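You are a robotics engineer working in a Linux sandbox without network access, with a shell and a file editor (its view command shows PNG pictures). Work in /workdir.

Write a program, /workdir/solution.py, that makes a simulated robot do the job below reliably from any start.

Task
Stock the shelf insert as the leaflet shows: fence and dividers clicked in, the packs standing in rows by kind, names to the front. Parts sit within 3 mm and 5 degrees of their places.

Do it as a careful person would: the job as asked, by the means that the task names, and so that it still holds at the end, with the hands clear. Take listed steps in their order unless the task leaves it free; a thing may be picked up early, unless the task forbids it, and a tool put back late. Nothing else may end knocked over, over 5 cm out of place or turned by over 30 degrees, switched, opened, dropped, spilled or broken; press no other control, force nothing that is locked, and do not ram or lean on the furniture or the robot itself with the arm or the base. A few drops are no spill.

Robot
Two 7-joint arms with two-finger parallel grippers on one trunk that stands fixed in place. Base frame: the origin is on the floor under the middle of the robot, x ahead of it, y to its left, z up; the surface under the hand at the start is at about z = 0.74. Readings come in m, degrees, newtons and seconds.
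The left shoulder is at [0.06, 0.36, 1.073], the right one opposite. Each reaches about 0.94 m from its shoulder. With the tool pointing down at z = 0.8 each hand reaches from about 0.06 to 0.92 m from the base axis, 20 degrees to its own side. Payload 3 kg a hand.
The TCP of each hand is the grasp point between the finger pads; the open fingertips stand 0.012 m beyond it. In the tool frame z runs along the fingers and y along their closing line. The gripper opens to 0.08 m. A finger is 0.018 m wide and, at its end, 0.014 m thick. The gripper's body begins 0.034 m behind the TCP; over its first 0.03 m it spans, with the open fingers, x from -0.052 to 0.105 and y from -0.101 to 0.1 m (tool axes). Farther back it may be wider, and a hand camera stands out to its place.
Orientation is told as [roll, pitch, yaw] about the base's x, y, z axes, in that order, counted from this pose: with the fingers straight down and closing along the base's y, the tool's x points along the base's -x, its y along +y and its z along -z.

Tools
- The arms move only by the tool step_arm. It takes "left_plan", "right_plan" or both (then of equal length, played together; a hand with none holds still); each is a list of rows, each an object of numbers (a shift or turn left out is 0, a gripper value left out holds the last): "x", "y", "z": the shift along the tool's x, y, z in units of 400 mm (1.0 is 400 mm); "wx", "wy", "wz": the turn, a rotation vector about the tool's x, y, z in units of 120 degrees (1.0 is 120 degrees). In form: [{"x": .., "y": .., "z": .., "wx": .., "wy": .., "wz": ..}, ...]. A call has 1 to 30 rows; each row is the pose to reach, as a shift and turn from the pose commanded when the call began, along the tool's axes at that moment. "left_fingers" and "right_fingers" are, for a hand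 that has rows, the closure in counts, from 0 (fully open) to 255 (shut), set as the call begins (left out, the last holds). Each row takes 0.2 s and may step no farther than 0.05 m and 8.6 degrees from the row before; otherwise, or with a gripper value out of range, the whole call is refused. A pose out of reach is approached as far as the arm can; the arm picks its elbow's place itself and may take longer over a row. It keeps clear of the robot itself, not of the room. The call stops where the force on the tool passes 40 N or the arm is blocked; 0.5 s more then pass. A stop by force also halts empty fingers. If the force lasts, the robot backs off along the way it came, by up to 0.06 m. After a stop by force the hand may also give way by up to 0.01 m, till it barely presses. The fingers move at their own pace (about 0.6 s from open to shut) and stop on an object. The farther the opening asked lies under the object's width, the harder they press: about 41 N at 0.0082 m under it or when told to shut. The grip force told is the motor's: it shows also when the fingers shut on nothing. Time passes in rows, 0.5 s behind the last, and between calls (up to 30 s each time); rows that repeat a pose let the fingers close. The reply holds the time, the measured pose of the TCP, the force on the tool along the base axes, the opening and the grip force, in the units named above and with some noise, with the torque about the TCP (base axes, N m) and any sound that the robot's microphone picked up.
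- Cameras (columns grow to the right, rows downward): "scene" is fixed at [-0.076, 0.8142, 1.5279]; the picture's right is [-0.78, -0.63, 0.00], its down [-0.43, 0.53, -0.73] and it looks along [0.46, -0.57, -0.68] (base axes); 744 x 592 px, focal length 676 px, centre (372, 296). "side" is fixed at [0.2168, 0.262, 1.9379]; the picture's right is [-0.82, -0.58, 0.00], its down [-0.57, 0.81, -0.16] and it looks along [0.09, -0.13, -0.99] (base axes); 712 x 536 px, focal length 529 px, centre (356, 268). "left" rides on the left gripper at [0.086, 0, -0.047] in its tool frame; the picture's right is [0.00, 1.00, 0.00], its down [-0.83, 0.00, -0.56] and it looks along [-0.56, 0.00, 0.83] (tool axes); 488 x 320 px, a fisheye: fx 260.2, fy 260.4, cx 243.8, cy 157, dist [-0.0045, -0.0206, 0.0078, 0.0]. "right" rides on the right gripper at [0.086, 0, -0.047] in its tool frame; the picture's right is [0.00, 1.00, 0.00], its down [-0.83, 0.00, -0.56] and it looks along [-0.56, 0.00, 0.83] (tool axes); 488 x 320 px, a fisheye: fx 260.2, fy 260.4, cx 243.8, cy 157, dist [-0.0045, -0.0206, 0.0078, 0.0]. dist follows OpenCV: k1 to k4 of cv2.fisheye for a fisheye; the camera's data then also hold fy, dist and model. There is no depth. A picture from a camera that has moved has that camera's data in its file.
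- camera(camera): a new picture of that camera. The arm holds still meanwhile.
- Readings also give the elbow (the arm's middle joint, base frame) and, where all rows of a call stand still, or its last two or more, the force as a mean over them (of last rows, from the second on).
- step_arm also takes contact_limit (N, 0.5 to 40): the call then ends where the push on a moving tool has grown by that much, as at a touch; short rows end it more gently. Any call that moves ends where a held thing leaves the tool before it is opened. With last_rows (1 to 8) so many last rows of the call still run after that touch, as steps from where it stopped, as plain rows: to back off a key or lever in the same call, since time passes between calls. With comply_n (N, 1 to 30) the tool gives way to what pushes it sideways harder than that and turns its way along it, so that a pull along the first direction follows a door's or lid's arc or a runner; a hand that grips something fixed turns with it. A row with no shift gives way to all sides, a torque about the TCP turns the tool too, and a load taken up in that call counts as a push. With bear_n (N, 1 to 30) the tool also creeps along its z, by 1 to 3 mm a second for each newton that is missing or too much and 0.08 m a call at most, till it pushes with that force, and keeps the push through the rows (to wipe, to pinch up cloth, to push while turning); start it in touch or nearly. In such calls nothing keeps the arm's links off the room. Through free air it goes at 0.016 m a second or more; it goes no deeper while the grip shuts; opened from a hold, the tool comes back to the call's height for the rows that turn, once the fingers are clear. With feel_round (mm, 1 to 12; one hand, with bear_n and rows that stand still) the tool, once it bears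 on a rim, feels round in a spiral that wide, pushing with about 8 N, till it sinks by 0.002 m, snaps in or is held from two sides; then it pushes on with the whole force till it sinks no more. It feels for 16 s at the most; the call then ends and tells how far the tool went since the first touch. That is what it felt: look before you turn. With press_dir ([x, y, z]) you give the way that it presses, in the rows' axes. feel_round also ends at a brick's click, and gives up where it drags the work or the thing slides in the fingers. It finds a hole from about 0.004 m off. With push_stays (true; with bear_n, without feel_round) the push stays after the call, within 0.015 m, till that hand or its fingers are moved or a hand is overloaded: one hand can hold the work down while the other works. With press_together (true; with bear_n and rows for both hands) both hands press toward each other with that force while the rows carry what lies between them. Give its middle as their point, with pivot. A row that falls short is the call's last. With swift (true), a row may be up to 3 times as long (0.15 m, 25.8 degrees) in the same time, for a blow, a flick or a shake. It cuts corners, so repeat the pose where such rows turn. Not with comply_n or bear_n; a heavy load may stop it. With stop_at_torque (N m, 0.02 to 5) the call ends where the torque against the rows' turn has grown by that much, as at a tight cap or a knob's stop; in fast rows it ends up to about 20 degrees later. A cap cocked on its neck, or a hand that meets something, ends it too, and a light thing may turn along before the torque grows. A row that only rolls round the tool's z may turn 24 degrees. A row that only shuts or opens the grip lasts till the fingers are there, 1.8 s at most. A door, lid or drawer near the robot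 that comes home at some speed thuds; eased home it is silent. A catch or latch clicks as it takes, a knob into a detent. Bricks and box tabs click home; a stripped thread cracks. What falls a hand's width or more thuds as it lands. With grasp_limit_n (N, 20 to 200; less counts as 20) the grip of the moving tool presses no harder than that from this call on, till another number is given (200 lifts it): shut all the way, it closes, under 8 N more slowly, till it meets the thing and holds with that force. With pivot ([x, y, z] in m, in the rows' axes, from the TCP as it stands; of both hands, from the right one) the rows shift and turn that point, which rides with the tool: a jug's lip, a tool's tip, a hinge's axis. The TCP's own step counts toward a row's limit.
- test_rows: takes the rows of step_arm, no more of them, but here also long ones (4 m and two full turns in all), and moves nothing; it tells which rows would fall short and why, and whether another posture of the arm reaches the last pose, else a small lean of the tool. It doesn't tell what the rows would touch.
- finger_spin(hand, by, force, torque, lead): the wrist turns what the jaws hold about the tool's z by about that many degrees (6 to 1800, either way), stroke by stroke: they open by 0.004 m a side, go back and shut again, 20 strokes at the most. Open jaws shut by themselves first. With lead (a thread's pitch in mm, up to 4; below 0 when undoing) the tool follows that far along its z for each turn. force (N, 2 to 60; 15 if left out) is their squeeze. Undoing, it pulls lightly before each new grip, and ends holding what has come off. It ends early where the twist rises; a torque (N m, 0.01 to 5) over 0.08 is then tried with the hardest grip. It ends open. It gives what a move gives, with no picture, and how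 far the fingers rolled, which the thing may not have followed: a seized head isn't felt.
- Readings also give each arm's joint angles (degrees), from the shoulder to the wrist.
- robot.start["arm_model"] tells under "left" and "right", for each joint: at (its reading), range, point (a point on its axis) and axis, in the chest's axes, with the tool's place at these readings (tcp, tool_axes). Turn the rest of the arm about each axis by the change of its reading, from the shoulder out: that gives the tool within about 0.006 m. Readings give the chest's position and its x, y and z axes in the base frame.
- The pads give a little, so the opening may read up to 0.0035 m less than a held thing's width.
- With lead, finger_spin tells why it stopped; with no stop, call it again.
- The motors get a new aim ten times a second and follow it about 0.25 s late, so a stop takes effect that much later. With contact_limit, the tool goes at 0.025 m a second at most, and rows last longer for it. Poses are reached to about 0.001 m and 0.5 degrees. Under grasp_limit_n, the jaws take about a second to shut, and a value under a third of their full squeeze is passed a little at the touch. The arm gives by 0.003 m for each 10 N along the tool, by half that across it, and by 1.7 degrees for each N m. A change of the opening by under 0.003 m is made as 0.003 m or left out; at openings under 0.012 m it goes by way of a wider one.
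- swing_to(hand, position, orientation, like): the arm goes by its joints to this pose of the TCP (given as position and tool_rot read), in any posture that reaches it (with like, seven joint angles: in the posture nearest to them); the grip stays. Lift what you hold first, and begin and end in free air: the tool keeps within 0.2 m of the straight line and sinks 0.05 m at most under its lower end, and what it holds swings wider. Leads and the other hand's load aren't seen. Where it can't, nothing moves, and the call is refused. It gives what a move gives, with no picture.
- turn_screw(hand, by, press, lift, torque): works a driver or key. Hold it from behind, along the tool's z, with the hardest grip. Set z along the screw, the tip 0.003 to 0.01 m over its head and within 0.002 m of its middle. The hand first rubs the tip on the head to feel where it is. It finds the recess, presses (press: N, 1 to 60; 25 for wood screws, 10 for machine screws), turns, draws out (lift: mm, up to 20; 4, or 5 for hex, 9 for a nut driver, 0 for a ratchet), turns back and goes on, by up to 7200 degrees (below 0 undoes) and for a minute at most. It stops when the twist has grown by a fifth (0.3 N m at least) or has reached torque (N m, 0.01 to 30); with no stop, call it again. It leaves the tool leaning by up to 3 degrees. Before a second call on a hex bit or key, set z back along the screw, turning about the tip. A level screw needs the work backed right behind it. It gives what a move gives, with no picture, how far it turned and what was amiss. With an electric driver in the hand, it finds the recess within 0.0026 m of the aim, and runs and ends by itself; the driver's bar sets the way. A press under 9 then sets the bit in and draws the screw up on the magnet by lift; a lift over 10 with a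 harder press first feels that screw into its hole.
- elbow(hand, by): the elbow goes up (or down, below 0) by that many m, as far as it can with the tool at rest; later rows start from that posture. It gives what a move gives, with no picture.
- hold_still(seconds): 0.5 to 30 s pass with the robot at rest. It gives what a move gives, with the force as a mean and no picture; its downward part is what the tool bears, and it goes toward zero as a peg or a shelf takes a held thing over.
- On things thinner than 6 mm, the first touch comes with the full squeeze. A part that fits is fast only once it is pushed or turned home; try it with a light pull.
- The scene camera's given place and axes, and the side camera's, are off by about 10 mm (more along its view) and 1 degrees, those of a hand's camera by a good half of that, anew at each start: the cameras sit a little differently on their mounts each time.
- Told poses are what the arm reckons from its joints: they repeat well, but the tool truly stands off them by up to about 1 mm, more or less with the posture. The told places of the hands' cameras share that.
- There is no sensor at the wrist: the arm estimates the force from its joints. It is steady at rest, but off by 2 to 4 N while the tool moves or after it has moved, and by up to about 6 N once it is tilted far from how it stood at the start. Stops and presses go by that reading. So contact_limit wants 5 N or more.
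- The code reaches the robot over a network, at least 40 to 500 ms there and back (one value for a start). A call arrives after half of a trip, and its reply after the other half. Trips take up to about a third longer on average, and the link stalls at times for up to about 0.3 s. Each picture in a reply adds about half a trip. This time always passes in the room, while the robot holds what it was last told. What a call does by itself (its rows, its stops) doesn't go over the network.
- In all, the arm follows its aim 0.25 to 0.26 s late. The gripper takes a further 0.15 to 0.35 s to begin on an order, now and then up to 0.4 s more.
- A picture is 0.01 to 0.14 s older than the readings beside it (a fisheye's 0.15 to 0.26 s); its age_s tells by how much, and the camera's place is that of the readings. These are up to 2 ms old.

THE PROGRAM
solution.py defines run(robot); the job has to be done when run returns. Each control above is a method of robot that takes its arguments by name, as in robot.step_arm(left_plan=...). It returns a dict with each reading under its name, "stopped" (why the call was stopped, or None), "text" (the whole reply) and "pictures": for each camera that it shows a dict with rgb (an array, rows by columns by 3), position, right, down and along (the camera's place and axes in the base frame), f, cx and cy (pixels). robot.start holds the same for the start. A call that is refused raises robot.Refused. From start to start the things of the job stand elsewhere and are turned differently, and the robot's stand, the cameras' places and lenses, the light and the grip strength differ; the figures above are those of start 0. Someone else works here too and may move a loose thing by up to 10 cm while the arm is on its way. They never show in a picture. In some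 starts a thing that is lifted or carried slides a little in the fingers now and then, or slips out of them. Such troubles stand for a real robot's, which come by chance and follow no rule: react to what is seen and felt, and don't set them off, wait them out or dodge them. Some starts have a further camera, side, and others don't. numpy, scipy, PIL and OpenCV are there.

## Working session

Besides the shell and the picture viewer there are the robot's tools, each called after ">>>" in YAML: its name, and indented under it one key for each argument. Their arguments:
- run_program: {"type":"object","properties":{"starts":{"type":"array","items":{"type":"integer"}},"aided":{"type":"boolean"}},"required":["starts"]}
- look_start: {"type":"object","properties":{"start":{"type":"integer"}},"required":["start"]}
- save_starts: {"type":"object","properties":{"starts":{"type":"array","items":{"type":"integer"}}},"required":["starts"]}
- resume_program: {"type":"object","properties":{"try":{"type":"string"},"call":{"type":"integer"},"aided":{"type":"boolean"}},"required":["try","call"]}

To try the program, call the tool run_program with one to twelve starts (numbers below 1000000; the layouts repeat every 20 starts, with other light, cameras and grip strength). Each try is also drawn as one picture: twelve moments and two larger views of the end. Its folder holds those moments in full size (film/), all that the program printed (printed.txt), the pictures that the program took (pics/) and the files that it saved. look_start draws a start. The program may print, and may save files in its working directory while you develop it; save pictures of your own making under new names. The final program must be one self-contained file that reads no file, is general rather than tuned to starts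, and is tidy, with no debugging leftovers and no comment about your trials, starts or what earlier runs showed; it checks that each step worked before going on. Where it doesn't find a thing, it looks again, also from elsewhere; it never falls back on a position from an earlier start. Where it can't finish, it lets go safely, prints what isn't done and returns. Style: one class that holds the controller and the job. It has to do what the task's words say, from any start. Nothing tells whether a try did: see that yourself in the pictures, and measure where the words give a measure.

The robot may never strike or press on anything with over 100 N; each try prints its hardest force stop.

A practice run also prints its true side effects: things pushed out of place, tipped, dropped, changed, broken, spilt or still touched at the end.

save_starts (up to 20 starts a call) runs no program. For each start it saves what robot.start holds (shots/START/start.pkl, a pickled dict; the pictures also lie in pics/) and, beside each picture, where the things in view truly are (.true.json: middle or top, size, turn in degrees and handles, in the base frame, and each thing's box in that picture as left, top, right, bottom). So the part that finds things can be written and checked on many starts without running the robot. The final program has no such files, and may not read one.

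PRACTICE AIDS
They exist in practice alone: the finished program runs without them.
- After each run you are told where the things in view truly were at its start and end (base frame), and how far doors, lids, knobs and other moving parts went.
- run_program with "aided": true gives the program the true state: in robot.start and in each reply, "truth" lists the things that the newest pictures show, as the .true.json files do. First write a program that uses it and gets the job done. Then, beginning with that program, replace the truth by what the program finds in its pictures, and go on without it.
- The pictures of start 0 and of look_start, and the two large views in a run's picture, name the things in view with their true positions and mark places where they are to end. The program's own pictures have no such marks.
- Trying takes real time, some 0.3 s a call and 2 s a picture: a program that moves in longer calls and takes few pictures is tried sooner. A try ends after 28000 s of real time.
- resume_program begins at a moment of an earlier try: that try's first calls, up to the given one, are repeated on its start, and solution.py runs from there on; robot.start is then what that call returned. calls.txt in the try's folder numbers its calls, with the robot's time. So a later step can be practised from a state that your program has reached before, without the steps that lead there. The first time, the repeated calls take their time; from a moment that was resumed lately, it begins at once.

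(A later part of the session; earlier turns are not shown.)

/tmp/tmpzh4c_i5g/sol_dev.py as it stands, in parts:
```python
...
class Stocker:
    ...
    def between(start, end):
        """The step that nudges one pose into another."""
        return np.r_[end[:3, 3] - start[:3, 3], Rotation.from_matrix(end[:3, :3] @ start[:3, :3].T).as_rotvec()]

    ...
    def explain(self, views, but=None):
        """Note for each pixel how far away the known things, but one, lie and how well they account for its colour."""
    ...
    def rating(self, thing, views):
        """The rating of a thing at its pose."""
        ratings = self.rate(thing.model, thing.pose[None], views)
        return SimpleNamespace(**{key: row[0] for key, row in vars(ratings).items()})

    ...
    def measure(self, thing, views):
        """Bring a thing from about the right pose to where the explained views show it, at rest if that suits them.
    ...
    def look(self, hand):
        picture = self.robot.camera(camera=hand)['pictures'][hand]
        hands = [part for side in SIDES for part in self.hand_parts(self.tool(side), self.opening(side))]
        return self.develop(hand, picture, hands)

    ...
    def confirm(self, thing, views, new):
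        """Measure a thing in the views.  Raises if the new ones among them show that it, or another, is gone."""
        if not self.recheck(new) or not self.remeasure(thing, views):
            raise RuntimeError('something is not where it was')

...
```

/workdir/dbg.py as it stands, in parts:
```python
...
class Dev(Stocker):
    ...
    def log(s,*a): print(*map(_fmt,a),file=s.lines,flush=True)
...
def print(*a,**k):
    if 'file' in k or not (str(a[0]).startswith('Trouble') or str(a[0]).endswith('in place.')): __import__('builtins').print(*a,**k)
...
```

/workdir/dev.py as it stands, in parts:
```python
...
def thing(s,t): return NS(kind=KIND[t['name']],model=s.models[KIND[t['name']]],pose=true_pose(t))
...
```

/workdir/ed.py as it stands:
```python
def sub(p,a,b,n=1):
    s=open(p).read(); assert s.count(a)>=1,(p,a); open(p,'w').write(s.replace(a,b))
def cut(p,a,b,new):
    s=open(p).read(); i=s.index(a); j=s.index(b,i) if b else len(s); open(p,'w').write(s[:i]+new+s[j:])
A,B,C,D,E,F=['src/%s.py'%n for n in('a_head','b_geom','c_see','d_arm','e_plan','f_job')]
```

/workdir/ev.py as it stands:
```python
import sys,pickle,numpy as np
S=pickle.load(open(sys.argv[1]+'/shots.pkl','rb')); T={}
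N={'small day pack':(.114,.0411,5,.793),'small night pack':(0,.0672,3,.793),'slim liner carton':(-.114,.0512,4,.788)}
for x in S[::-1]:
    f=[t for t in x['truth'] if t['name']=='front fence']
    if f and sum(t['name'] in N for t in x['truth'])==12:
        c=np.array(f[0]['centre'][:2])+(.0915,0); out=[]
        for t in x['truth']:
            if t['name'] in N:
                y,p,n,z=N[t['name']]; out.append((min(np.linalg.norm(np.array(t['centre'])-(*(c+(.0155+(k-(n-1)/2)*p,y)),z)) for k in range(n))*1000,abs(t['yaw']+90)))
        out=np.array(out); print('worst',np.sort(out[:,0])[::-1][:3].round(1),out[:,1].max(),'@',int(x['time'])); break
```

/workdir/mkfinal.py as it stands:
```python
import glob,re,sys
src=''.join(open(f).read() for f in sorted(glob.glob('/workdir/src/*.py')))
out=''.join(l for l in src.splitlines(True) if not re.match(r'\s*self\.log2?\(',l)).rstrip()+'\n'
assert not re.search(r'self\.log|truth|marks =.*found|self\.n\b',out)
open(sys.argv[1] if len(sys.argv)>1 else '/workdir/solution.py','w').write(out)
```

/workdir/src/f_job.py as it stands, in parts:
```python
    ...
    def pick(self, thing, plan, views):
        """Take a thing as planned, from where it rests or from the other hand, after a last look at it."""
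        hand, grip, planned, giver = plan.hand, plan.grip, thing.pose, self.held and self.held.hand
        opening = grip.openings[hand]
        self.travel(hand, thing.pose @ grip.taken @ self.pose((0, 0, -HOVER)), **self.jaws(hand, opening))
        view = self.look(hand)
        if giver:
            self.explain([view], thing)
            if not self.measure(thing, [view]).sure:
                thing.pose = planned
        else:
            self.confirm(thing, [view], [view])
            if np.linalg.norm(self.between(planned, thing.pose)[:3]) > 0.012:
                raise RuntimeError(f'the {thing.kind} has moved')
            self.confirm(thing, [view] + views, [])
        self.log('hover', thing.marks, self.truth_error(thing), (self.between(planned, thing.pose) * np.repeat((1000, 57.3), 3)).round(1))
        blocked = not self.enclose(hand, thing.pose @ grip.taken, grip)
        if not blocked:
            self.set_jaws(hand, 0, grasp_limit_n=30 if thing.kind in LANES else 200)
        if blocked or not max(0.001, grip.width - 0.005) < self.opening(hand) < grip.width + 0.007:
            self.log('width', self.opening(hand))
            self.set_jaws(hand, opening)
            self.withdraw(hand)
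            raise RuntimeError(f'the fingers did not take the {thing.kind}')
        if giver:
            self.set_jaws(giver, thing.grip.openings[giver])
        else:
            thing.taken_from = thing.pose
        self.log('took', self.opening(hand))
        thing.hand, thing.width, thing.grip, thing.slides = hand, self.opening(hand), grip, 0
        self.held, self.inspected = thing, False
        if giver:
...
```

```bash
cd /workdir && python - <<'E'
from ed import *
cut(F,"""        view = self.look(hand)
        if giver:
            self.explain([view], thing)""","""        self.log('hover'""",'''        view = self.look(hand)
        self.explain([view], thing)
        suited = self.rating(thing, [view]).gain

        def shifted():
            return np.linalg.norm(self.between(planned, thing.pose)[:3]) > 0.012

        if giver:
            if not self.measure(thing, [view]).sure:
                thing.pose = planned
        else:
            self.confirm(thing, [view], [view])
            if shifted() and self.rating(thing, [view]).gain < 1.2 * suited:
                thing.pose = planned
            if not shifted():
                self.confirm(thing, [view] + views, [])
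            if shifted():
                raise RuntimeError(f'the {thing.kind} has moved')
''')
E
cat > s4.py <<'E'
import glob,re
for f in sorted(glob.glob('runs/0[12]*/log.txt')):
    if int(f[5:8])<17: continue
    L=[l.strip() for l in open(f) if re.match(r'(==|handover|plan|took|TROUBLE|PUT|####)',l)]
    for i,l in enumerate(L):
        if l.startswith('handover') and L[i+1].startswith('took'):
            k=[x for x in L[:i] if x.startswith('==')][-1].split()[1]
            if k=='divider' or k=='fence': continue
            out=[]
            for x in L[i+2:i+6]:
                if x.startswith('=='): break
                out.append(' '.join(x.split()[4:9]) if x.startswith('plan') else re.sub(r'\(.*\)','',x)[:58] if not x.startswith('took') else '')
            print(f[5:18],k,l.split()[4],*out)
E
python s4.py
```

```text
018_start2002 day 0.079 0.034 0.018 [0.035 0 0.035]  TROUBLE row 1 steps farther than a row can; nothing moved  TROUBLE there is no room to set the day down 554.7 pic 93
018_start80/l day 0.079 0.034 0.018 [0.035 0 0.035]  PUT day  [0.0063 9.662] err[2.7 -11.3 0.5 -17.7] TRUE[5 8.
018_start80/l night 0.079 0.055 0.026 [0.03 0 0.03] TROUBLE the fingers did not take the night 1164 pic 119 TROUBLE the night slipped out of the fingers 1177 pic 119
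018_start80/l night 0.079 0.055 0.026 [-0.03 0 0.03]  PUT night  [0.0021 2.856] err[0.7 0.5 0.5 -0.1] TRUE[3 1.8
018_start84/l day 0.079 0.034 0.026 [-0.038 0 0.025]  PUT day  [0.0012 2.963] err[2.6 1.1 0.5 -2] TRUE[-2.6 -2.4
018_start84/l liner 0.068 0.045 0.012 [0.034 0 0.034]  PUT liner  [0.0085 0.0015] err[4.3 2.3 0 0] TRUE[-12.6 -6.
020_start111/ night 0.079 0.055 0.026 [0.03 0 0.03] TROUBLE the right arm fell short 1157 pic 139 PUT night  [0.0033 0.6984] err[-3 -2.5 -0.5 1.4]tilt90 TRU
020_start111/ night 0.079 0.055 0.026 [0.03 0 0.03]  PUT night  [0.0018 4.823] err[0.8 2.6 0.5 2.8] TRUE[0.8 -0
020_start111/ liner 0.068 0.045 0.012 [0.034 0 0.034]  PUT liner  [0.0073 0.8549] err[1.4 1.3 0 -0.1] TRUE[-9.5 -
020_start113/ day 0.079 0.034 0.012 [0.039 0 0.039]  PUT day  [0.0027 0.3496] err[0.7 0.2 0.5 -0.7] TRUE[2.2 0.
020_start113/ liner 0.068 0.045 0.026 [-0.035 0 0.02]  TROUBLE the left arm fell short 1686 pic 191 PUT liner  [0.0011 0.0634] err[1 1.2 0 0.1] TRUE[-0.6 -0.4
022_start129/ day 0.079 TROUBLE the day slipped out of the fingers 735.5 pic 115
022_start129/ day 0.079 TROUBLE the day slipped out of the fingers 950 pic 127
022_start129/ day 0.079 0.034 0.018 [-0.035 0 0.035]  PUT day  [0.0037 0.7163] err[0.3 3.6 0.5 0.3] TRUE[-3 -1 -
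022_start137/ night 0.079 0.055 0.026 [0.03 0 0.03]  PUT night  [0.0116 15.18] err[1 -6.6 0.5 165.8]tilt180 TRU
022_start137/ liner 0.068 0.045 0.012 [-0.034 0 0.034]  PUT liner  [0.0048 1.852] err[1 1.8 0 1.9] TRUE[-5.6 -2.7 
022_start137/ liner 0.068 0.045 0.026 [-0.035 0 0.02]  PUT liner  [0.0007 0.5081] err[0 -0.7 0 0.5] TRUE[0.4 1.3 
022_start138/ day 0.079 0.034 0.026 [-0.03 0 0.03]  PUT day  [0.0012 0.8598] err[1.9 2 0.5 -1.9] TRUE[-1.3 -1 
022_start139/ day 0.079 0.034 0.026 [-0.038 0 0.025]  PUT day  [0.0023 1.417] err[1 -0.2 0.5 -0.6] TRUE[-0.7 2.6
023_start201/ day 0.079 0.034 0.018 [-0.035 0 0.035]  PUT day  [0.0023 1.303] err[0.4 -1.4 0.5 -2.3] TRUE[1 -0.4
023_start202/ day 0.079 0.034 0.012 [-0.045 0 0.037]  PUT day  [0.0026 0.1096] err[0.1 -0.8 0.5 -0.1] TRUE[2.2 -
023_start204/ day 0.079 0.034 0.018 [-0.035 0 0.035]  PUT day  [0.016 14.95] err[14.9 8.7 0.5 14.9] TRUE[-1 -0.5
023_start205/ night 0.079 0.055 0.026 [-0.03 0 0.03]  PUT night  [0.0011 1.159] err[0.8 -4.2 0.5 -4.8] TRUE[-1.3
023_start205/ night 0.079 0.055 0.026 [0.03 0 0.03]  PUT night  [0.0202 39.78] err[-6.9 61.9 -34.5 49.8] TRUE[4
023_start205/ night 0.079 0.055 0.026 [0.03 0 0.03]  PUT night  [0.0023 1.57] err[-0.6 -3.3 0.5 -4.6] TRUE[-0.3
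023_start205/ night 0.079 0.055 0.026 [0.032 0 0.018]  PUT night  [0.0006 0.2478] err[2.5 1.3 0.5 0.2] TRUE[-2.3 
023_start206/ day 0.079 0.034 0.026 [0.032 0 0.032]  PUT day  [0.0027 2.006] err[1.4 0.5 0.5 -0] TRUE[-2.4 -3.2
023_start207/ day 0.079 0.034 0.018 [-0.035 0 0.035]  PUT day  [0.0258 13.72] err[20.9 -4.6 0.5 13.7] TRUE[4.4 -
024_start309/ day 0.079 0.034 0.018 [0.035 0 0.035]  PUT day  [0.003 0.4327] err[2.6 1.9 0.5 0.6] TRUE[0.3 -0.3
024_start309/ night 0.079 0.055 0.026 [0.037 0 0.023]  PUT night  [0.0043 0.2951] err[-0.9 -4.4 0.5 -0.3] TRUE[-0
024_start312/ day 0.079 0.034 0.018 [-0.035 0 0.035]  TROUBLE the day slipped out of the fingers 912.4 pic 127
024_start312/ day 0.079 0.034 0.018 [-0.035 0 0.035] TROUBLE the left arm fell short[-33.9, -52.1, 80.8, 163.8, PUT day  [0.0009 0.3186] err[-1.3 0.9 0 0.1]tilt90 TRUE[2.
024_start312/ day 0.079 0.034 0.018 [-0.035 0 0.035]  PUT day  [0.0029 2.991] err[0.9 0 0.5 -3] TRUE[1.3 1.1 -0.
024_start313/ day 0.079 0.034 0.026 [0.03 0 0.03]  PUT day  [0.0002 0.5965] err[2.8 -0.8 0.5 1.6] TRUE[-2.6 1
024_start318/ day 0.079 TROUBLE the other hand cannot take the day 943.7 pic 133 PUT day  [0.0003 0.0049] err[1.2 -2.1 0 -0.3]tilt90 TRUE[-
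024_start318/ day 0.079 0.034 0.018 [-0.035 0 0.035]  PUT day  [0.0012 0.8532] err[0.7 -1.8 0.5 -0.9] TRUE[0.1 1
024_start319/ day 0.079 0.034 0.026 [0.038 0 0.025]  PUT day  [0.0021 0.2793] err[2.9 5.1 0.5 -0.3] TRUE[-2.6 -
024_start319/ liner 0.068 0.045 0.018 [-0.03 0 0.03]  TROUBLE the left arm fell short[-4.4, 20.7, 3.9, 147.5, 1. PUT liner  [0.0022 0.1218] err[2.3 -1.7 0 -0.9] TRUE[-3.1 
024_start320/ day 0.079 0.034 0.018 [-0.035 0 0.035]  PUT day  [0.0017 1.891] err[2.3 -1.1 0.5 -1.9] TRUE[-1.5 -
024_start325/ day 0.079 0.034 0.012 [0.045 0 0.021]  PUT day  [0.0015 1.038] err[-2.9 1.6 0.5 4] TRUE[1.7 -2.3 
024_start325/ night 0.079 0.055 0.026 [0.03 0 0.03]  PUT night  [0.0022 3.576] err[2.8 -1 0.5 3.6] TRUE[-1.7 2.
026_start5012 day 0.079 0.034 0.012 [-0.039 0 0.039]  TROUBLE the right arm fell short 1876 pic 226 #### drop 16 day [0.279 0.154 0.149] -30 1881
026_start5012 day 0.079 0.034 0.012 [0.045 0 0.037]  TROUBLE the day slipped out of the fingers 1997 pic 233
026_start5013 day 0.079 0.034 0.026 [-0.03 0 0.03]  PUT day  [0.0045 0.6876] err[-0 -1 0.5 -1.7] TRUE[-4.2 1.8
026_start5013 day 0.034 TROUBLE the left arm fell short 1089 pic 139 PUT day  [0.0026 0.0207] err[-1.4 2.8 0.5 0.8]tilt180 TRUE
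026_start5013 day 0.034 0.034 0.026 [0.033 0 0.019]  PUT day  [0.0017 0.6341] err[0.7 -0 0.5 -0.6] TRUE[-0.3 1.
026_start5013 day 0.079 0.034 0.026 [-0.038 0 0.025]  PUT day  [0.0047 1.574] err[1.2 0.5 0.5 0.6] TRUE[-5.1 1.9
026_start5013 day 0.079 0.034 0.012 [0.045 0 0.037]  PUT day  [0.0018 0.0074] err[0.2 2.1 0.5 0] TRUE[-0.1 -0.2
026_start5016 night 0.079 0.055 0.026 [0.03 0 0.03]  PUT night  [0.0026 1.345] err[2.6 3.1 0.5 5.3] TRUE[-1.5 -
026_start5018 day 0.079 0.034 0.012 [-0.039 0 0.039]  PUT day  [0.0018 0.901] err[0.8 -1.1 0.5 -1.9] TRUE[-2.7 0
026_start5018 day 0.079 0.034 0.012 [-0.045 0 0.037]  PUT day  [0.0026 0.594] err[2.4 -3.4 0.5 -0.6] TRUE[-1.4 1
026_start5018 day 0.079 0.034 0.012 [0.039 0 0.039]  PUT day  [0.0013 0.7075] err[0.2 0.9 0.5 -0.7] TRUE[0.5 -2
026_start5018 day 0.079 0.034 0.012 [-0.039 0 0.039]  PUT day  [0.0014 0.2279] err[2.6 -0.4 0.5 -0.2] TRUE[-2.8 
026_start5021 day 0.079 0.034 0.018 [-0.039 0 0.036]  PUT day  [0.0046 1.514] err[0.6 2.2 0.5 -0.5] TRUE[2 -5.7 
026_start5021 day 0.079 0.034 0.012 [-0.045 0 0.037]  PUT day  [0.0013 0.5749] err[1.2 0.7 0.5 -0.6] TRUE[0.3 -0
026_start5021 day 0.079 0.034 0.018 [-0.035 0 0.035]  PUT day  [0.0032 1.54] err[2.1 -0.5 0.5 -2.5] TRUE[1.3 0.3
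026_start5026 night 0.079 0.055 0.012 [0.039 0 0.039]  PUT night  [0.0028 0.1168] err[0.7 -0.4 0.5 0.1] TRUE[-1.3
```

```bash
cd /workdir && cat mk.sh sm.sh && ./mk.sh xj.py && python -c "import ast;ast.parse(open('solution.py').read())" && python mkfinal.py /tmp/f.py && python -m pyflakes /tmp/f.py 2>/dev/null; awk 'length>120' /tmp/f.py | head
```

```text
#!/bin/bash
cd /workdir; cat src/*.py dbg.py $1 > solution.py; python -c "import solution"
#!/bin/bash
# sm.sh NNN : summary of a batch
for d in runs/$1_*; do echo "## ${d#runs/} $(tail -1 $d/log.txt | cut -c1-30) slides $(grep -c ^slide $d/log.txt) unreached $(grep -c ^unreached $d/log.txt) $(grep -E '^(touch|press|== (fence|divider))' $d/log.txt | awk '/^==/{printf " |%s",substr($2,1,1)} /^touch/{printf " %.1f",$4*1000} /^press/{printf "%s",($5=="True"?"!":"-")}') $(python ev.py $d)"
grep -E '^(TROUBLE|SLIP|GONE|UNSEEN|short|width|no |handover|FORCE|CAP|Trace)' $d/log.txt | grep -v 'slipped out' | sed -E 's/^(handover [a-z]+ [^ ]+ [^ ]+ [^ ]+).*/\1/; s/^(UNSEEN [a-z]+).*/\1/; s/ from .*//' | cut -c1-${2:-110} | paste -sd';' | cut -c1-900 | grep .; done
```

>>> run_program:
  starts: [2022,2030,2027,2038,2032,2034,2035,2037,2025,2033,2036,2039]
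  aided: true

```text
start 2022: the program ran to its end; ended at 1915 s after 1115 calls; force stops 1, the hardest at 40 N; side effects: none; picture: runs/027_start2022/film.png
truly, at the start (base frame, m): small day pack middle [0.324, 0.226, 0.779], turned 2.0 degrees; slim liner carton middle [0.62, 0.296, 0.774], turned -6.0 degrees; small night pack middle [0.34, 0.365, 0.779], turned -174.0 degrees; small day pack middle [0.577, 0.376, 0.779], turned -174.0 degrees; slim liner carton middle [0.313, 0.456, 0.774], turned -15.0 degrees; small day pack middle [0.488, 0.47, 0.779], turned -25.0 degrees; small night pack middle [0.312, -0.301, 0.779], turned 0.0 degrees; small day pack middle [0.459, -0.289, 0.779], turned 5.0 degrees; slim liner carton middle [0.336, -0.565, 0.774], turned 9.0 degrees; small day pack middle [0.542, -0.367, 0.779], turned 22.0 degrees; small night pack middle [0.391, -0.401, 0.779], turned -81.0 degrees; slim liner carton middle [0.491, -0.473, 0.774], turned 80.0 degrees; front fence middle [0.6, -0.019, 0.758], turned -89.0 degrees; lane divider middle [0.49, 0.229, 0.766], turned -95.0 degrees; lane divider middle [0.449, -0.209, 0.766], turned -92.0 degrees; shelf insert middle [0.434, 0.0, 0.761], turned -90.0 degrees
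truly, at the end (base frame, m): small day pack middle [0.368, 0.115, 0.793], turned -88.0 degrees; slim liner carton middle [0.424, -0.114, 0.788], turned -91.0 degrees; small night pack middle [0.45, -0.001, 0.793], turned -91.0 degrees; small day pack middle [0.409, 0.114, 0.793], turned -89.0 degrees; slim liner carton middle [0.528, -0.114, 0.788], turned -90.0 degrees; small day pack middle [0.45, 0.115, 0.793], turned -89.0 degrees; small night pack middle [0.382, 0.0, 0.793], turned -90.0 degrees; small day pack middle [0.492, 0.113, 0.793], turned -89.0 degrees; slim liner carton middle [0.373, -0.114, 0.788], turned -90.0 degrees; small day pack middle [0.533, 0.113, 0.793], turned -89.0 degrees; small night pack middle [0.518, -0.001, 0.793], turned -91.0 degrees; slim liner carton middle [0.475, -0.115, 0.788], turned -90.0 degrees; front fence middle [0.343, 0.0, 0.766], turned -90.0 degrees; lane divider middle [0.453, 0.057, 0.774], turned -90.0 degrees; lane divider middle [0.453, -0.057, 0.774], turned -90.0 degrees

start 2030: the program ran to its end; ended at 3193 s after 1428 calls; force stops 0; side effects: none; picture: runs/027_start2030/film.png
truly, at the start (base frame, m): small day pack middle [0.353, 0.322, 0.779], turned -12.0 degrees; slim liner carton middle [0.492, 0.33, 0.774], turned 0.0 degrees; small night pack middle [0.322, 0.418, 0.779], turned 163.0 degrees; small day pack middle [0.482, 0.399, 0.779], turned 168.0 degrees; slim liner carton middle [0.335, 0.528, 0.774], turned 178.0 degrees; small day pack middle [0.637, 0.397, 0.779], turned -1.0 degrees; small night pack middle [0.358, -0.235, 0.779], turned -1.0 degrees; small day pack middle [0.574, -0.219, 0.779], turned -155.0 degrees; slim liner carton middle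 [0.291, -0.474, 0.774], turned 88.0 degrees; small day pack middle [0.532, -0.312, 0.779], turned -26.0 degrees; small night pack middle [0.405, -0.405, 0.779], turned -16.0 degrees; slim liner carton middle [0.527, -0.46, 0.774], turned 161.0 degrees; front fence middle [0.616, 0.092, 0.758], turned -82.0 degrees; lane divider middle [0.413, 0.26, 0.766], turned -95.0 degrees; lane divider middle [0.432, -0.155, 0.766], turned -88.0 degrees; shelf insert leaflet middle [0.818, -0.003, 0.873], turned -105.0 degrees
truly, at the end (base frame, m): small day pack middle [0.37, 0.158, 0.777], turned -89.0 degrees; slim liner carton middle [0.475, -0.067, 0.788], turned -89.0 degrees; small night pack middle [0.448, 0.047, 0.793], turned -89.0 degrees; small day pack middle [0.534, 0.161, 0.793], turned -89.0 degrees; slim liner carton middle [0.527, -0.065, 0.788], turned -89.0 degrees; small day pack middle [0.428, 0.155, 0.793], turned -89.0 degrees; small night pack middle [0.381, 0.046, 0.793], turned -89.0 degrees; small day pack middle [0.463, 0.158, 0.793], turned -89.0 degrees; slim liner carton middle [0.373, -0.068, 0.788], turned -89.0 degrees; small day pack middle [0.499, 0.156, 0.793], turned -89.0 degrees; small night pack middle [0.516, 0.049, 0.793], turned -88.0 degrees; slim liner carton middle [0.423, -0.068, 0.788], turned -89.0 degrees; front fence middle [0.32, 0.044, 0.756], turned -89.0 degrees; lane divider middle [0.45, 0.103, 0.774], turned -89.0 degrees; lane divider middle [0.451, -0.011, 0.774], turned -89.0 degrees
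day: 1 of 5 in place; the rest is not done.

start 2027: the program ran to its end; ended at 1937 s after 1195 calls; force stops 0; side effects: none; picture: runs/027_start2027/film.png
truly, at the start (base frame, m): small day pack middle [0.411, 0.326, 0.779], turned 7.0 degrees; slim liner carton middle [0.603, 0.298, 0.774], turned -60.0 degrees; small night pack middle [0.323, 0.444, 0.779], turned 170.0 degrees; small day pack middle [0.572, 0.409, 0.779], turned -160.0 degrees; slim liner carton middle [0.376, 0.609, 0.774], turned -133.0 degrees; small day pack middle [0.556, 0.534, 0.779], turned 34.0 degrees; small night pack middle [0.346, -0.213, 0.779], turned 8.0 degrees; small day pack middle [0.507, -0.217, 0.779], turned 177.0 degrees; slim liner carton middle [0.504, -0.461, 0.774], turned -80.0 degrees; small day pack middle [0.467, -0.307, 0.779], turned 25.0 degrees; small night pack middle [0.36, -0.399, 0.779], turned 165.0 degrees; slim liner carton middle [0.634, -0.194, 0.774], turned -3.0 degrees; front fence middle [0.646, 0.052, 0.758], turned -85.0 degrees; lane divider middle [0.439, 0.273, 0.766], turned -91.0 degrees; lane divider middle [0.406, -0.155, 0.766], turned -90.0 degrees; shelf insert middle [0.434, 0.05, 0.761], turned -90.0 degrees
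truly, at the end (base frame, m): small day pack middle [0.368, 0.163, 0.793], turned -90.0 degrees; slim liner carton middle [0.424, -0.064, 0.788], turned -90.0 degrees; small night pack middle [0.451, 0.049, 0.793], turned -89.0 degrees; small day pack middle [0.409, 0.165, 0.793], turned -88.0 degrees; slim liner carton middle [0.528, -0.063, 0.788], turned -90.0 degrees; small day pack middle [0.451, 0.164, 0.793], turned -89.0 degrees; small night pack middle [0.383, 0.051, 0.793], turned -90.0 degrees; small day pack middle [0.491, 0.164, 0.793], turned -89.0 degrees; slim liner carton middle [0.477, -0.064, 0.788], turned -90.0 degrees; small day pack middle [0.532, 0.164, 0.793], turned -89.0 degrees; small night pack middle [0.518, 0.05, 0.793], turned -90.0 degrees; slim liner carton middle [0.375, -0.063, 0.788], turned -90.0 degrees; front fence middle [0.343, 0.05, 0.766], turned -90.0 degrees; lane divider middle [0.453, 0.107, 0.774], turned -90.0 degrees; lane divider middle [0.453, -0.007, 0.774], turned 90.0 degrees

start 2038: the program ran to its end; ended at 1751 s after 854 calls; force stops 0; side effects: none; picture: runs/027_start2038/film.png
truly, at the start (base frame, m): small day pack middle [0.498, 0.399, 0.779], turned 10.0 degrees; slim liner carton middle [0.599, 0.669, 0.774], turned 43.0 degrees; small night pack middle [0.527, 0.487, 0.779], turned 159.0 degrees; small day pack middle [0.709, 0.459, 0.779], turned -165.0 degrees; slim liner carton middle [0.469, 0.6, 0.774], turned -166.0 degrees; small day pack middle [0.758, 0.54, 0.779], turned 12.0 degrees; small night pack middle [0.471, -0.189, 0.779], turned 0.0 degrees; small day pack middle [0.617, -0.19, 0.779], turned -178.0 degrees; slim liner carton middle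 [0.585, -0.262, 0.774], turned -180.0 degrees; small day pack middle [0.744, -0.236, 0.779], turned -15.0 degrees; small night pack middle [0.541, -0.346, 0.779], turned 176.0 degrees; slim liner carton middle [0.677, -0.421, 0.774], turned -140.0 degrees; front fence middle [0.754, 0.142, 0.758], turned -86.0 degrees; lane divider middle [0.58, 0.333, 0.766], turned -93.0 degrees; lane divider middle [0.608, -0.119, 0.766], turned -100.0 degrees; shelf insert middle [0.585, 0.1, 0.761], turned -90.0 degrees
truly, at the end (base frame, m): small day pack middle [0.518, 0.215, 0.793], turned -89.0 degrees; slim liner carton middle [0.677, -0.015, 0.788], turned -90.0 degrees; small night pack middle [0.6, 0.099, 0.793], turned -90.0 degrees; small day pack middle [0.558, 0.214, 0.793], turned -89.0 degrees; slim liner carton middle [0.626, -0.015, 0.788], turned -90.0 degrees; small day pack middle [0.6, 0.214, 0.793], turned -89.0 degrees; small night pack middle [0.534, 0.099, 0.793], turned -89.0 degrees; small day pack middle [0.641, 0.215, 0.793], turned -89.0 degrees; slim liner carton middle [0.525, -0.015, 0.788], turned -90.0 degrees; small day pack middle [0.682, 0.214, 0.793], turned -90.0 degrees; small night pack middle [0.667, 0.101, 0.793], turned -90.0 degrees; slim liner carton middle [0.573, -0.014, 0.788], turned -90.0 degrees; front fence middle [0.493, 0.1, 0.766], turned -90.0 degrees; lane divider middle [0.603, 0.157, 0.774], turned -90.0 degrees; lane divider middle [0.603, 0.043, 0.774], turned -90.0 degrees

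start 2032: the program ran to its end; ended at 1333 s after 859 calls; force stops 0; side effects: none; picture: runs/027_start2032/film.png
truly, at the start (base frame, m): small day pack middle [0.353, 0.223, 0.779], turned 3.0 degrees; slim liner carton middle [0.483, 0.247, 0.774], turned 150.0 degrees; small night pack middle [0.362, 0.322, 0.779], turned 180.0 degrees; small day pack middle [0.61, 0.288, 0.779], turned 167.0 degrees; slim liner carton middle [0.489, 0.371, 0.774], turned 60.0 degrees; small day pack middle [0.62, 0.411, 0.779], turned 21.0 degrees; small night pack middle [0.323, -0.335, 0.779], turned 6.0 degrees; small day pack middle [0.524, -0.353, 0.779], turned -164.0 degrees; slim liner carton middle [0.38, -0.428, 0.774], turned 173.0 degrees; small day pack middle [0.519, -0.43, 0.779], turned -11.0 degrees; small night pack middle [0.452, -0.536, 0.779], turned 140.0 degrees; slim liner carton middle [0.592, -0.575, 0.774], turned -86.0 degrees; front fence middle [0.594, -0.034, 0.758], turned -86.0 degrees; lane divider middle [0.438, 0.166, 0.766], turned -95.0 degrees; lane divider middle [0.461, -0.273, 0.766], turned -89.0 degrees; shelf insert middle [0.434, -0.05, 0.761], turned -90.0 degrees
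truly, at the end (base frame, m): small day pack middle [0.369, 0.064, 0.793], turned -90.0 degrees; slim liner carton middle [0.424, -0.163, 0.788], turned -91.0 degrees; small night pack middle [0.517, -0.049, 0.793], turned -90.0 degrees; small day pack middle [0.41, 0.064, 0.793], turned -89.0 degrees; slim liner carton middle [0.528, -0.164, 0.788], turned -90.0 degrees; small day pack middle [0.45, 0.065, 0.793], turned -89.0 degrees; small night pack middle [0.383, -0.05, 0.793], turned -89.0 degrees; small day pack middle [0.491, 0.063, 0.793], turned -90.0 degrees; slim liner carton middle [0.373, -0.164, 0.788], turned -90.0 degrees; small day pack middle [0.533, 0.065, 0.793], turned -90.0 degrees; small night pack middle [0.449, -0.05, 0.793], turned -90.0 degrees; slim liner carton middle [0.476, -0.164, 0.788], turned -91.0 degrees; front fence middle [0.343, -0.05, 0.766], turned -90.0 degrees; lane divider middle [0.453, 0.007, 0.774], turned 90.0 degrees; lane divider middle [0.453, -0.107, 0.774], turned -90.0 degrees

start 2034: the program ran to its end; ended at 1015 s after 383 calls; force stops 0; side effects: none; picture: runs/027_start2034/film.png
truly, at the start (base frame, m): small day pack middle [0.333, 0.248, 0.779], turned -174.0 degrees; slim liner carton middle [0.605, 0.293, 0.774], turned 0.0 degrees; small night pack middle [0.37, 0.397, 0.779], turned 21.0 degrees; small day pack middle [0.461, 0.293, 0.779], turned 166.0 degrees; slim liner carton middle [0.349, 0.579, 0.774], turned -140.0 degrees; small day pack middle [0.613, 0.42, 0.779], turned 20.0 degrees; small night pack middle [0.345, -0.284, 0.779], turned -176.0 degrees; small day pack middle [0.479, -0.283, 0.779], turned -172.0 degrees; slim liner carton middle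 [0.626, -0.396, 0.774], turned -13.0 degrees; small day pack middle [0.487, -0.371, 0.779], turned -10.0 degrees; small night pack middle [0.34, -0.457, 0.779], turned 168.0 degrees; slim liner carton middle [0.489, -0.507, 0.774], turned -154.0 degrees; front fence middle [0.595, -0.08, 0.758], turned -89.0 degrees; lane divider middle [0.503, 0.205, 0.766], turned -91.0 degrees; lane divider middle [0.469, -0.212, 0.766], turned -91.0 degrees; shelf insert middle [0.434, 0.0, 0.761], turned -90.0 degrees
truly, at the end (base frame, m): small day pack middle [0.333, 0.248, 0.779], turned -174.0 degrees; slim liner carton middle [0.605, 0.293, 0.774], turned 0.0 degrees; small night pack middle [0.37, 0.397, 0.779], turned 21.0 degrees; small day pack middle [0.461, 0.293, 0.779], turned 166.0 degrees; slim liner carton middle [0.349, 0.579, 0.774], turned -140.0 degrees; small day pack middle [0.613, 0.42, 0.779], turned 20.0 degrees; small night pack middle [0.345, -0.284, 0.779], turned -176.0 degrees; small day pack middle [0.605, -0.494, 0.779], turned -60.0 degrees; slim liner carton middle [0.765, -0.433, 0.774], turned 0.0 degrees; small day pack middle [0.487, -0.371, 0.779], turned -10.0 degrees; small night pack middle [0.34, -0.457, 0.779], turned 168.0 degrees; slim liner carton middle [0.489, -0.507, 0.774], turned -154.0 degrees; front fence middle [0.619, -0.081, 0.745], turned -88.0 degrees; lane divider middle [0.766, 0.348, 0.766], turned -30.0 degrees; lane divider middle [0.485, 0.466, 0.766], turned 180.0 degrees
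fence: 0 of 1 in place; the rest is not done.
divider: 0 of 2 in place; the rest is not done.
day: 0 of 5 in place; the rest is not done.
night: 0 of 3 in place; the rest is not done.
liner: 0 of 4 in place; the rest is not done.

start 2035: the program ran to its end; ended at 1656 s after 914 calls; force stops 0; side effects: none; picture: runs/027_start2035/film.png
truly, at the start (base frame, m): small day pack middle [0.399, 0.269, 0.779], turned 10.0 degrees; slim liner carton middle [0.593, 0.281, 0.774], turned -180.0 degrees; small night pack middle [0.399, 0.367, 0.779], turned 171.0 degrees; small day pack middle [0.554, 0.371, 0.779], turned -153.0 degrees; slim liner carton middle [0.42, 0.491, 0.774], turned 118.0 degrees; small day pack middle [0.599, 0.482, 0.779], turned -22.0 degrees; small night pack middle [0.372, -0.263, 0.779], turned -24.0 degrees; small day pack middle [0.577, -0.305, 0.779], turned 179.0 degrees; slim liner carton middle [0.399, -0.351, 0.774], turned -175.0 degrees; small day pack middle [0.605, -0.395, 0.779], turned -168.0 degrees; small night pack middle [0.389, -0.474, 0.779], turned -166.0 degrees; slim liner carton middle [0.53, -0.492, 0.774], turned 128.0 degrees; front fence middle [0.641, 0.042, 0.758], turned -92.0 degrees; lane divider middle [0.474, 0.205, 0.766], turned -88.0 degrees; lane divider middle [0.561, -0.217, 0.766], turned -79.0 degrees; shelf insert middle [0.484, 0.0, 0.761], turned -90.0 degrees
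truly, at the end (base frame, m): small day pack middle [0.419, 0.113, 0.793], turned -90.0 degrees; slim liner carton middle [0.526, -0.114, 0.788], turned -90.0 degrees; small night pack middle [0.5, 0.0, 0.793], turned -91.0 degrees; small day pack middle [0.459, 0.113, 0.793], turned -89.0 degrees; slim liner carton middle [0.577, -0.114, 0.788], turned -90.0 degrees; small day pack middle [0.5, 0.115, 0.793], turned -90.0 degrees; small night pack middle [0.433, 0.001, 0.793], turned -90.0 degrees; small day pack middle [0.541, 0.115, 0.793], turned -89.0 degrees; slim liner carton middle [0.424, -0.114, 0.788], turned -89.0 degrees; small day pack middle [0.583, 0.114, 0.793], turned -89.0 degrees; small night pack middle [0.569, 0.001, 0.793], turned -91.0 degrees; slim liner carton middle [0.475, -0.115, 0.788], turned -90.0 degrees; front fence middle [0.393, 0.0, 0.766], turned -90.0 degrees; lane divider middle [0.503, 0.057, 0.774], turned -90.0 degrees; lane divider middle [0.503, -0.057, 0.774], turned -90.0 degrees

start 2037: the program ran to its end; ended at 1231 s after 747 calls; force stops 0; side effects: none; picture: runs/027_start2037/film.png
truly, at the start (base frame, m): small day pack middle [0.389, 0.283, 0.779], turned -19.0 degrees; slim liner carton middle [0.59, 0.277, 0.774], turned 7.0 degrees; small night pack middle [0.419, 0.412, 0.779], turned 161.0 degrees; small day pack middle [0.606, 0.376, 0.779], turned 167.0 degrees; slim liner carton middle [0.468, 0.548, 0.774], turned 131.0 degrees; small day pack middle [0.625, 0.474, 0.779], turned 11.0 degrees; small night pack middle [0.377, -0.293, 0.779], turned 0.0 degrees; small day pack middle [0.569, -0.306, 0.779], turned -180.0 degrees; slim liner carton middle [0.41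, -0.377, 0.774], turned 176.0 degrees; small day pack middle [0.61, -0.404, 0.779], turned 20.0 degrees; small night pack middle [0.385, -0.484, 0.779], turned 139.0 degrees; slim liner carton middle [0.623, -0.523, 0.774], turned -82.0 degrees; front fence middle [0.689, -0.063, 0.758], turned -95.0 degrees; lane divider middle [0.495, 0.214, 0.766], turned -91.0 degrees; lane divider middle [0.515, -0.217, 0.766], turned -86.0 degrees; shelf insert leaflet middle [0.85, -0.108, 0.873], turned -96.0 degrees
truly, at the end (base frame, m): small day pack middle [0.417, 0.116, 0.793], turned -90.0 degrees; slim liner carton middle [0.473, -0.115, 0.788], turned -90.0 degrees; small night pack middle [0.5, 0.0, 0.793], turned -90.0 degrees; small day pack middle [0.459, 0.114, 0.793], turned -89.0 degrees; slim liner carton middle [0.578, -0.114, 0.788], turned -91.0 degrees; small day pack middle [0.5, 0.114, 0.793], turned -89.0 degrees; small night pack middle [0.432, -0.001, 0.793], turned -90.0 degrees; small day pack middle [0.54, 0.114, 0.793], turned -88.0 degrees; slim liner carton middle [0.423, -0.113, 0.788], turned -90.0 degrees; small day pack middle [0.583, 0.114, 0.793], turned -89.0 degrees; small night pack middle [0.568, 0.001, 0.793], turned -91.0 degrees; slim liner carton middle [0.525, -0.114, 0.788], turned -91.0 degrees; front fence middle [0.393, 0.0, 0.766], turned -90.0 degrees; lane divider middle [0.503, 0.057, 0.774], turned -90.0 degrees; lane divider middle [0.503, -0.057, 0.774], turned -90.0 degrees

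start 2025: the program ran to its end; ended at 1243 s after 789 calls; force stops 0; side effects: none; picture: runs/027_start2025/film.png
truly, at the start (base frame, m): small day pack middle [0.394, 0.328, 0.779], turned 13.0 degrees; slim liner carton middle [0.647, 0.318, 0.774], turned -103.0 degrees; small night pack middle [0.359, 0.408, 0.779], turned -172.0 degrees; small day pack middle [0.507, 0.408, 0.779], turned -174.0 degrees; slim liner carton middle [0.321, 0.555, 0.774], turned 82.0 degrees; small day pack middle [0.433, 0.503, 0.779], turned 171.0 degrees; small night pack middle [0.37, -0.289, 0.779], turned -31.0 degrees; small day pack middle [0.501, -0.245, 0.779], turned -156.0 degrees; slim liner carton middle [0.619, -0.5, 0.774], turned 17.0 degrees; small day pack middle [0.59, -0.33, 0.779], turned 0.0 degrees; small night pack middle [0.385, -0.388, 0.779], turned -176.0 degrees; slim liner carton middle [0.685, -0.196, 0.774], turned -24.0 degrees; front fence middle [0.623, 0.056, 0.758], turned -94.0 degrees; lane divider middle [0.414, 0.259, 0.766], turned -94.0 degrees; lane divider middle [0.362, -0.154, 0.766], turned -94.0 degrees; shelf insert leaflet middle [0.81, 0.128, 0.873], turned -92.0 degrees
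truly, at the end (base frame, m): small day pack middle [0.368, 0.165, 0.793], turned -90.0 degrees; slim liner carton middle [0.424, -0.065, 0.788], turned -90.0 degrees; small night pack middle [0.45, 0.05, 0.793], turned -90.0 degrees; small day pack middle [0.409, 0.163, 0.793], turned -90.0 degrees; slim liner carton middle [0.527, -0.064, 0.788], turned -90.0 degrees; small day pack middle [0.45, 0.164, 0.793], turned -89.0 degrees; small night pack middle [0.383, 0.051, 0.793], turned -90.0 degrees; small day pack middle [0.492, 0.165, 0.793], turned -89.0 degrees; slim liner carton middle [0.475, -0.063, 0.788], turned -90.0 degrees; small day pack middle [0.533, 0.164, 0.793], turned -89.0 degrees; small night pack middle [0.518, 0.051, 0.793], turned -90.0 degrees; slim liner carton middle [0.374, -0.063, 0.788], turned -90.0 degrees; front fence middle [0.343, 0.05, 0.766], turned -90.0 degrees; lane divider middle [0.453, 0.107, 0.774], turned -90.0 degrees; lane divider middle [0.453, -0.007, 0.774], turned 90.0 degrees

start 2033: the program ran to its end; ended at 1220 s after 686 calls; force stops 0; side effects: none; picture: runs/027_start2033/film.png
truly, at the start (base frame, m): small day pack middle [0.386, 0.224, 0.779], turned -3.0 degrees; slim liner carton middle [0.321, -0.012, 0.774], turned -90.0 degrees; small night pack middle [0.397, 0.307, 0.779], turned 6.0 degrees; small day pack middle [0.566, 0.328, 0.779], turned 175.0 degrees; slim liner carton middle [0.386, 0.415, 0.774], turned 91.0 degrees; small day pack middle [0.689, 0.292, 0.779], turned 11.0 degrees; small night pack middle [0.395, -0.326, 0.779], turned 1.0 degrees; small day pack middle [0.546, -0.347, 0.779], turned -177.0 degrees; slim liner carton middle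 [0.485, -0.432, 0.774], turned -156.0 degrees; small day pack middle [0.621, -0.436, 0.779], turned -13.0 degrees; small night pack middle [0.416, -0.546, 0.779], turned -158.0 degrees; slim liner carton middle [0.637, -0.58, 0.774], turned -82.0 degrees; front fence middle [0.661, -0.091, 0.758], turned -86.0 degrees; lane divider middle [0.488, 0.173, 0.766], turned -87.0 degrees; lane divider middle [0.51, -0.269, 0.766], turned -88.0 degrees; shelf insert middle [0.484, -0.05, 0.761], turned -90.0 degrees
truly, at the end (base frame, m): small day pack middle [0.418, 0.063, 0.793], turned -90.0 degrees; slim liner carton middle [0.423, -0.164, 0.788], turned -90.0 degrees; small night pack middle [0.5, -0.049, 0.793], turned -90.0 degrees; small day pack middle [0.459, 0.064, 0.793], turned -89.0 degrees; slim liner carton middle [0.578, -0.164, 0.788], turned -90.0 degrees; small day pack middle [0.5, 0.064, 0.793], turned -90.0 degrees; small night pack middle [0.432, -0.049, 0.793], turned -90.0 degrees; small day pack middle [0.541, 0.064, 0.793], turned -89.0 degrees; slim liner carton middle [0.475, -0.164, 0.788], turned -90.0 degrees; small day pack middle [0.584, 0.064, 0.793], turned -90.0 degrees; small night pack middle [0.568, -0.05, 0.793], turned -90.0 degrees; slim liner carton middle [0.525, -0.163, 0.788], turned -90.0 degrees; front fence middle [0.393, -0.05, 0.766], turned -90.0 degrees; lane divider middle [0.503, 0.007, 0.774], turned 90.0 degrees; lane divider middle [0.503, -0.107, 0.774], turned -90.0 degrees

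start 2036: the program ran to its end; ended at 1268 s after 709 calls; force stops 0; side effects: none; picture: runs/027_start2036/film.png
truly, at the start (base frame, m): small day pack middle [0.498, 0.196, 0.779], turned -5.0 degrees; slim liner carton middle [0.729, 0.168, 0.774], turned 8.0 degrees; small night pack middle [0.479, 0.27, 0.779], turned 7.0 degrees; small day pack middle [0.612, 0.226, 0.779], turned 179.0 degrees; slim liner carton middle [0.478, 0.452, 0.774], turned -34.0 degrees; small day pack middle [0.722, 0.383, 0.779], turned -18.0 degrees; small night pack middle [0.511, -0.381, 0.779], turned 0.0 degrees; small day pack middle [0.768, -0.352, 0.779], turned -150.0 degrees; slim liner carton middle [0.474, -0.475, 0.774], turned -150.0 degrees; small day pack middle [0.707, -0.444, 0.779], turned 17.0 degrees; small night pack middle [0.596, -0.606, 0.779], turned 168.0 degrees; slim liner carton middle [0.767, -0.604, 0.774], turned -19.0 degrees; front fence middle [0.775, -0.085, 0.758], turned -102.0 degrees; lane divider middle [0.552, 0.126, 0.766], turned -91.0 degrees; lane divider middle [0.588, -0.312, 0.766], turned -90.0 degrees; shelf insert middle [0.584, -0.1, 0.761], turned -90.0 degrees
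truly, at the end (base frame, m): small day pack middle [0.517, 0.015, 0.793], turned -89.0 degrees; slim liner carton middle [0.573, -0.214, 0.788], turned -91.0 degrees; small night pack middle [0.6, -0.099, 0.793], turned -90.0 degrees; small day pack middle [0.558, 0.015, 0.793], turned -90.0 degrees; slim liner carton middle [0.677, -0.214, 0.788], turned -91.0 degrees; small day pack middle [0.6, 0.014, 0.793], turned -90.0 degrees; small night pack middle [0.533, -0.099, 0.793], turned -90.0 degrees; small day pack middle [0.642, 0.015, 0.793], turned -90.0 degrees; slim liner carton middle [0.522, -0.213, 0.788], turned -90.0 degrees; small day pack middle [0.681, 0.014, 0.793], turned -89.0 degrees; small night pack middle [0.667, -0.1, 0.793], turned -91.0 degrees; slim liner carton middle [0.625, -0.214, 0.788], turned -90.0 degrees; front fence middle [0.493, -0.1, 0.766], turned -90.0 degrees; lane divider middle [0.603, -0.043, 0.774], turned -90.0 degrees; lane divider middle [0.603, -0.157, 0.774], turned -90.0 degrees

start 2039: the program ran to its end; ended at 1563 s after 974 calls; force stops 0; side effects: none; picture: runs/027_start2039/film.png
truly, at the start (base frame, m): small day pack middle [0.434, 0.29, 0.779], turned 0.0 degrees; slim liner carton middle [0.633, 0.282, 0.774], turned 6.0 degrees; small night pack middle [0.442, 0.386, 0.779], turned 178.0 degrees; small day pack middle [0.58, 0.362, 0.779], turned 171.0 degrees; slim liner carton middle [0.585, 0.51, 0.774], turned -53.0 degrees; small day pack middle [0.712, 0.43, 0.779], turned -22.0 degrees; small night pack middle [0.429, -0.286, 0.779], turned 147.0 degrees; small day pack middle [0.607, -0.275, 0.779], turned -168.0 degrees; slim liner carton middle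 [0.452, -0.521, 0.774], turned 107.0 degrees; small day pack middle [0.589, -0.4, 0.779], turned 1.0 degrees; small night pack middle [0.579, -0.502, 0.779], turned 163.0 degrees; slim liner carton middle [0.743, -0.261, 0.774], turned 35.0 degrees; front fence middle [0.712, -0.011, 0.758], turned -85.0 degrees; lane divider middle [0.573, 0.223, 0.766], turned -86.0 degrees; lane divider middle [0.544, -0.208, 0.766], turned -90.0 degrees; shelf insert middle [0.534, 0.0, 0.761], turned -90.0 degrees
truly, at the end (base frame, m): small day pack middle [0.468, 0.115, 0.793], turned -90.0 degrees; slim liner carton middle [0.524, -0.113, 0.788], turned -90.0 degrees; small night pack middle [0.552, -0.001, 0.793], turned -90.0 degrees; small day pack middle [0.509, 0.113, 0.793], turned -88.0 degrees; slim liner carton middle [0.627, -0.116, 0.788], turned -90.0 degrees; small day pack middle [0.55, 0.114, 0.793], turned -90.0 degrees; small night pack middle [0.483, -0.001, 0.793], turned -90.0 degrees; small day pack middle [0.592, 0.114, 0.793], turned -89.0 degrees; slim liner carton middle [0.574, -0.114, 0.788], turned -90.0 degrees; small day pack middle [0.632, 0.115, 0.793], turned -90.0 degrees; small night pack middle [0.619, -0.001, 0.793], turned -90.0 degrees; slim liner carton middle [0.474, -0.115, 0.788], turned -90.0 degrees; front fence middle [0.443, 0.0, 0.766], turned -90.0 degrees; lane divider middle [0.553, 0.057, 0.774], turned -90.0 degrees; lane divider middle [0.553, -0.057, 0.774], turned -90.0 degrees
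```

```bash
cd /workdir; ./sm.sh 027 80 | cut -c1-520
```

```text
## 027_start2022 end 1914 241 155.1 slides 11 unreached 24  |f 1.1! |d 0.9! |d 20.0 11.0! worst [1.3 1.3 1.3] 2.0 @ 1906
FORCE 176.9 (stock put click_in move drive);SLIP liner [0.414 -0.162 0.891];SLIP liner [0.505 0.234 0.893];no plan True 0;no plan False 2472;no plan True 0;no plan False 2472;handover right 8.73 0 0.068;no plan True 0;no plan False 4752;no plan True 0;no plan False 4752;handover left 7.83 0 0.068
## 027_start2025 end 1243 182 78.11 slides 7 unreached 0  |f 0.3! |d 1.4! |d 6.4! worst [1.3 1.3 1.3] 1.0 @ 1228
SLIP day [0.54 0.165 0.815]
## 027_start2027 end 1937 272 162.2 slides 9 unreached 25  |f |f -0.4! |d 4.5! |d |d 1.5! worst [2.1 1.6 1.4] 2.0 @ 1930
SLIP fence [0.488 0.033 0.874];GONE divider [0.409 -0.154 0.766] (0.12 0.48 0.67 0.23 False 0);TROUBLE something is not where it was 447.8 pic 87;SLIP day [0.515 -0.197 0.898];SLIP day [0.534 -0.192 0.899];no plan True 0;no plan False 3168;no plan True 0;no plan False 3168;no handover 4160;no plan True 0;no plan False 1776;no plan True 0;no plan False 1776;handover right 5.74 0 0.079;TROUBLE the left arm fell short: out of reach 957.2 pic 145;SLIP liner [0.44 -0.077 0.879]
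## 027_start2030 end 3193 283 621.7 slides 10 unreached 13  |f 1.7! |d 0.9! |d 1.6! worst [25.  23.7 22.9] 2.0 @ 3177
SLIP day [0.361 0.278 0.886];SLIP day [0.448 0.218 0.898];no plan True 0;no plan False 2712;no plan True 0;no plan False 2712;no handover 0;no plan False 15960;no plan True 0;no plan False 2304;no plan True 0;no plan False 2304;handover right 5.81 0 0.079;TROUBLE something is in the way of the day 1112 pic 133;TROUBLE the left arm fell short: stopped in row 3 (left hand): the arm was block;TROUBLE the left arm fell short: stopped in row 2 (left hand): the arm was block;SLIP night [0.485 -0.309 0.897];no plan True 0
## 027_start2032 end 1333 191 116 slides 6 unreached 32  |f 1.2! |d 0.6! |d 1.4! worst [1.3 1.2 1.2] 1.0 @ 1319
UNSEEN divider;TROUBLE the right arm fell short: out of reach 748 pic 114
## 027_start2033 end 1220 158 73.57 slides 5 unreached 0  |f 1.3! |d 1.4! |d 1.5! worst [1.8 1.3 1.2] 1.0 @ 1204
## 027_start2034 end 1015 88 378.6 slides 0 unreached 0  |f |f |f |f |f |f |f |f |f |f |f |f |f |f |f |f |f |f |f |f worst [830.3 558.6 528.6] 258.0 @ 1006
SLIP fence [0.596 -0.08 0.866];no plan True 0;no plan False 0;no plan True 0;no plan False 0;no handover 0;no plan False 2112;no plan True 0;no plan False 0;no plan True 0;no plan False 0;no handover 0;no plan False 2112;no plan True 0;no plan False 0;no plan True 0;no plan False 0;no handover 0;no plan False 1972;no plan True 0;no plan False 0;no plan True 0;no plan False 0;no handover 0;no plan False 1410;no plan True 0;no plan False 0;no plan True 0;no plan False 0;no handover 0;no plan False 856;TROUBLE there i
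## 027_start2035 end 1656 216 98.03 slides 9 unreached 0  |f 1.4! |d 1.7! |d 9.3! worst [2.1 1.6 1.2] 1.0 @ 1638
## 027_start2036 end 1268 163 80.64 slides 3 unreached 9  |f 9.6! |d 1.8! |d 1.4! worst [1.6 1.4 1.3] 1.0 @ 1257
no plan True 30
## 027_start2037 end 1231 169 75.04 slides 8 unreached 0  |f 1.5! |d 1.1! |d 1.6! worst [2.2 1.7 1.3] 2.0 @ 1215
## 027_start2038 end 1751 195 94.58 slides 6 unreached 9  |f 1.4! |d 1.0! |d 10.9! worst [2.1 1.6 1.4] 1.0 @ 1736
no plan True 30
## 027_start2039 end 1563 228 105.8 slides 11 unreached 0  |f 14.8! |d 1.3! |d 19.3 33.0 17.4! worst [2.2 2.1 2. ] 2.0 @ 1540
```

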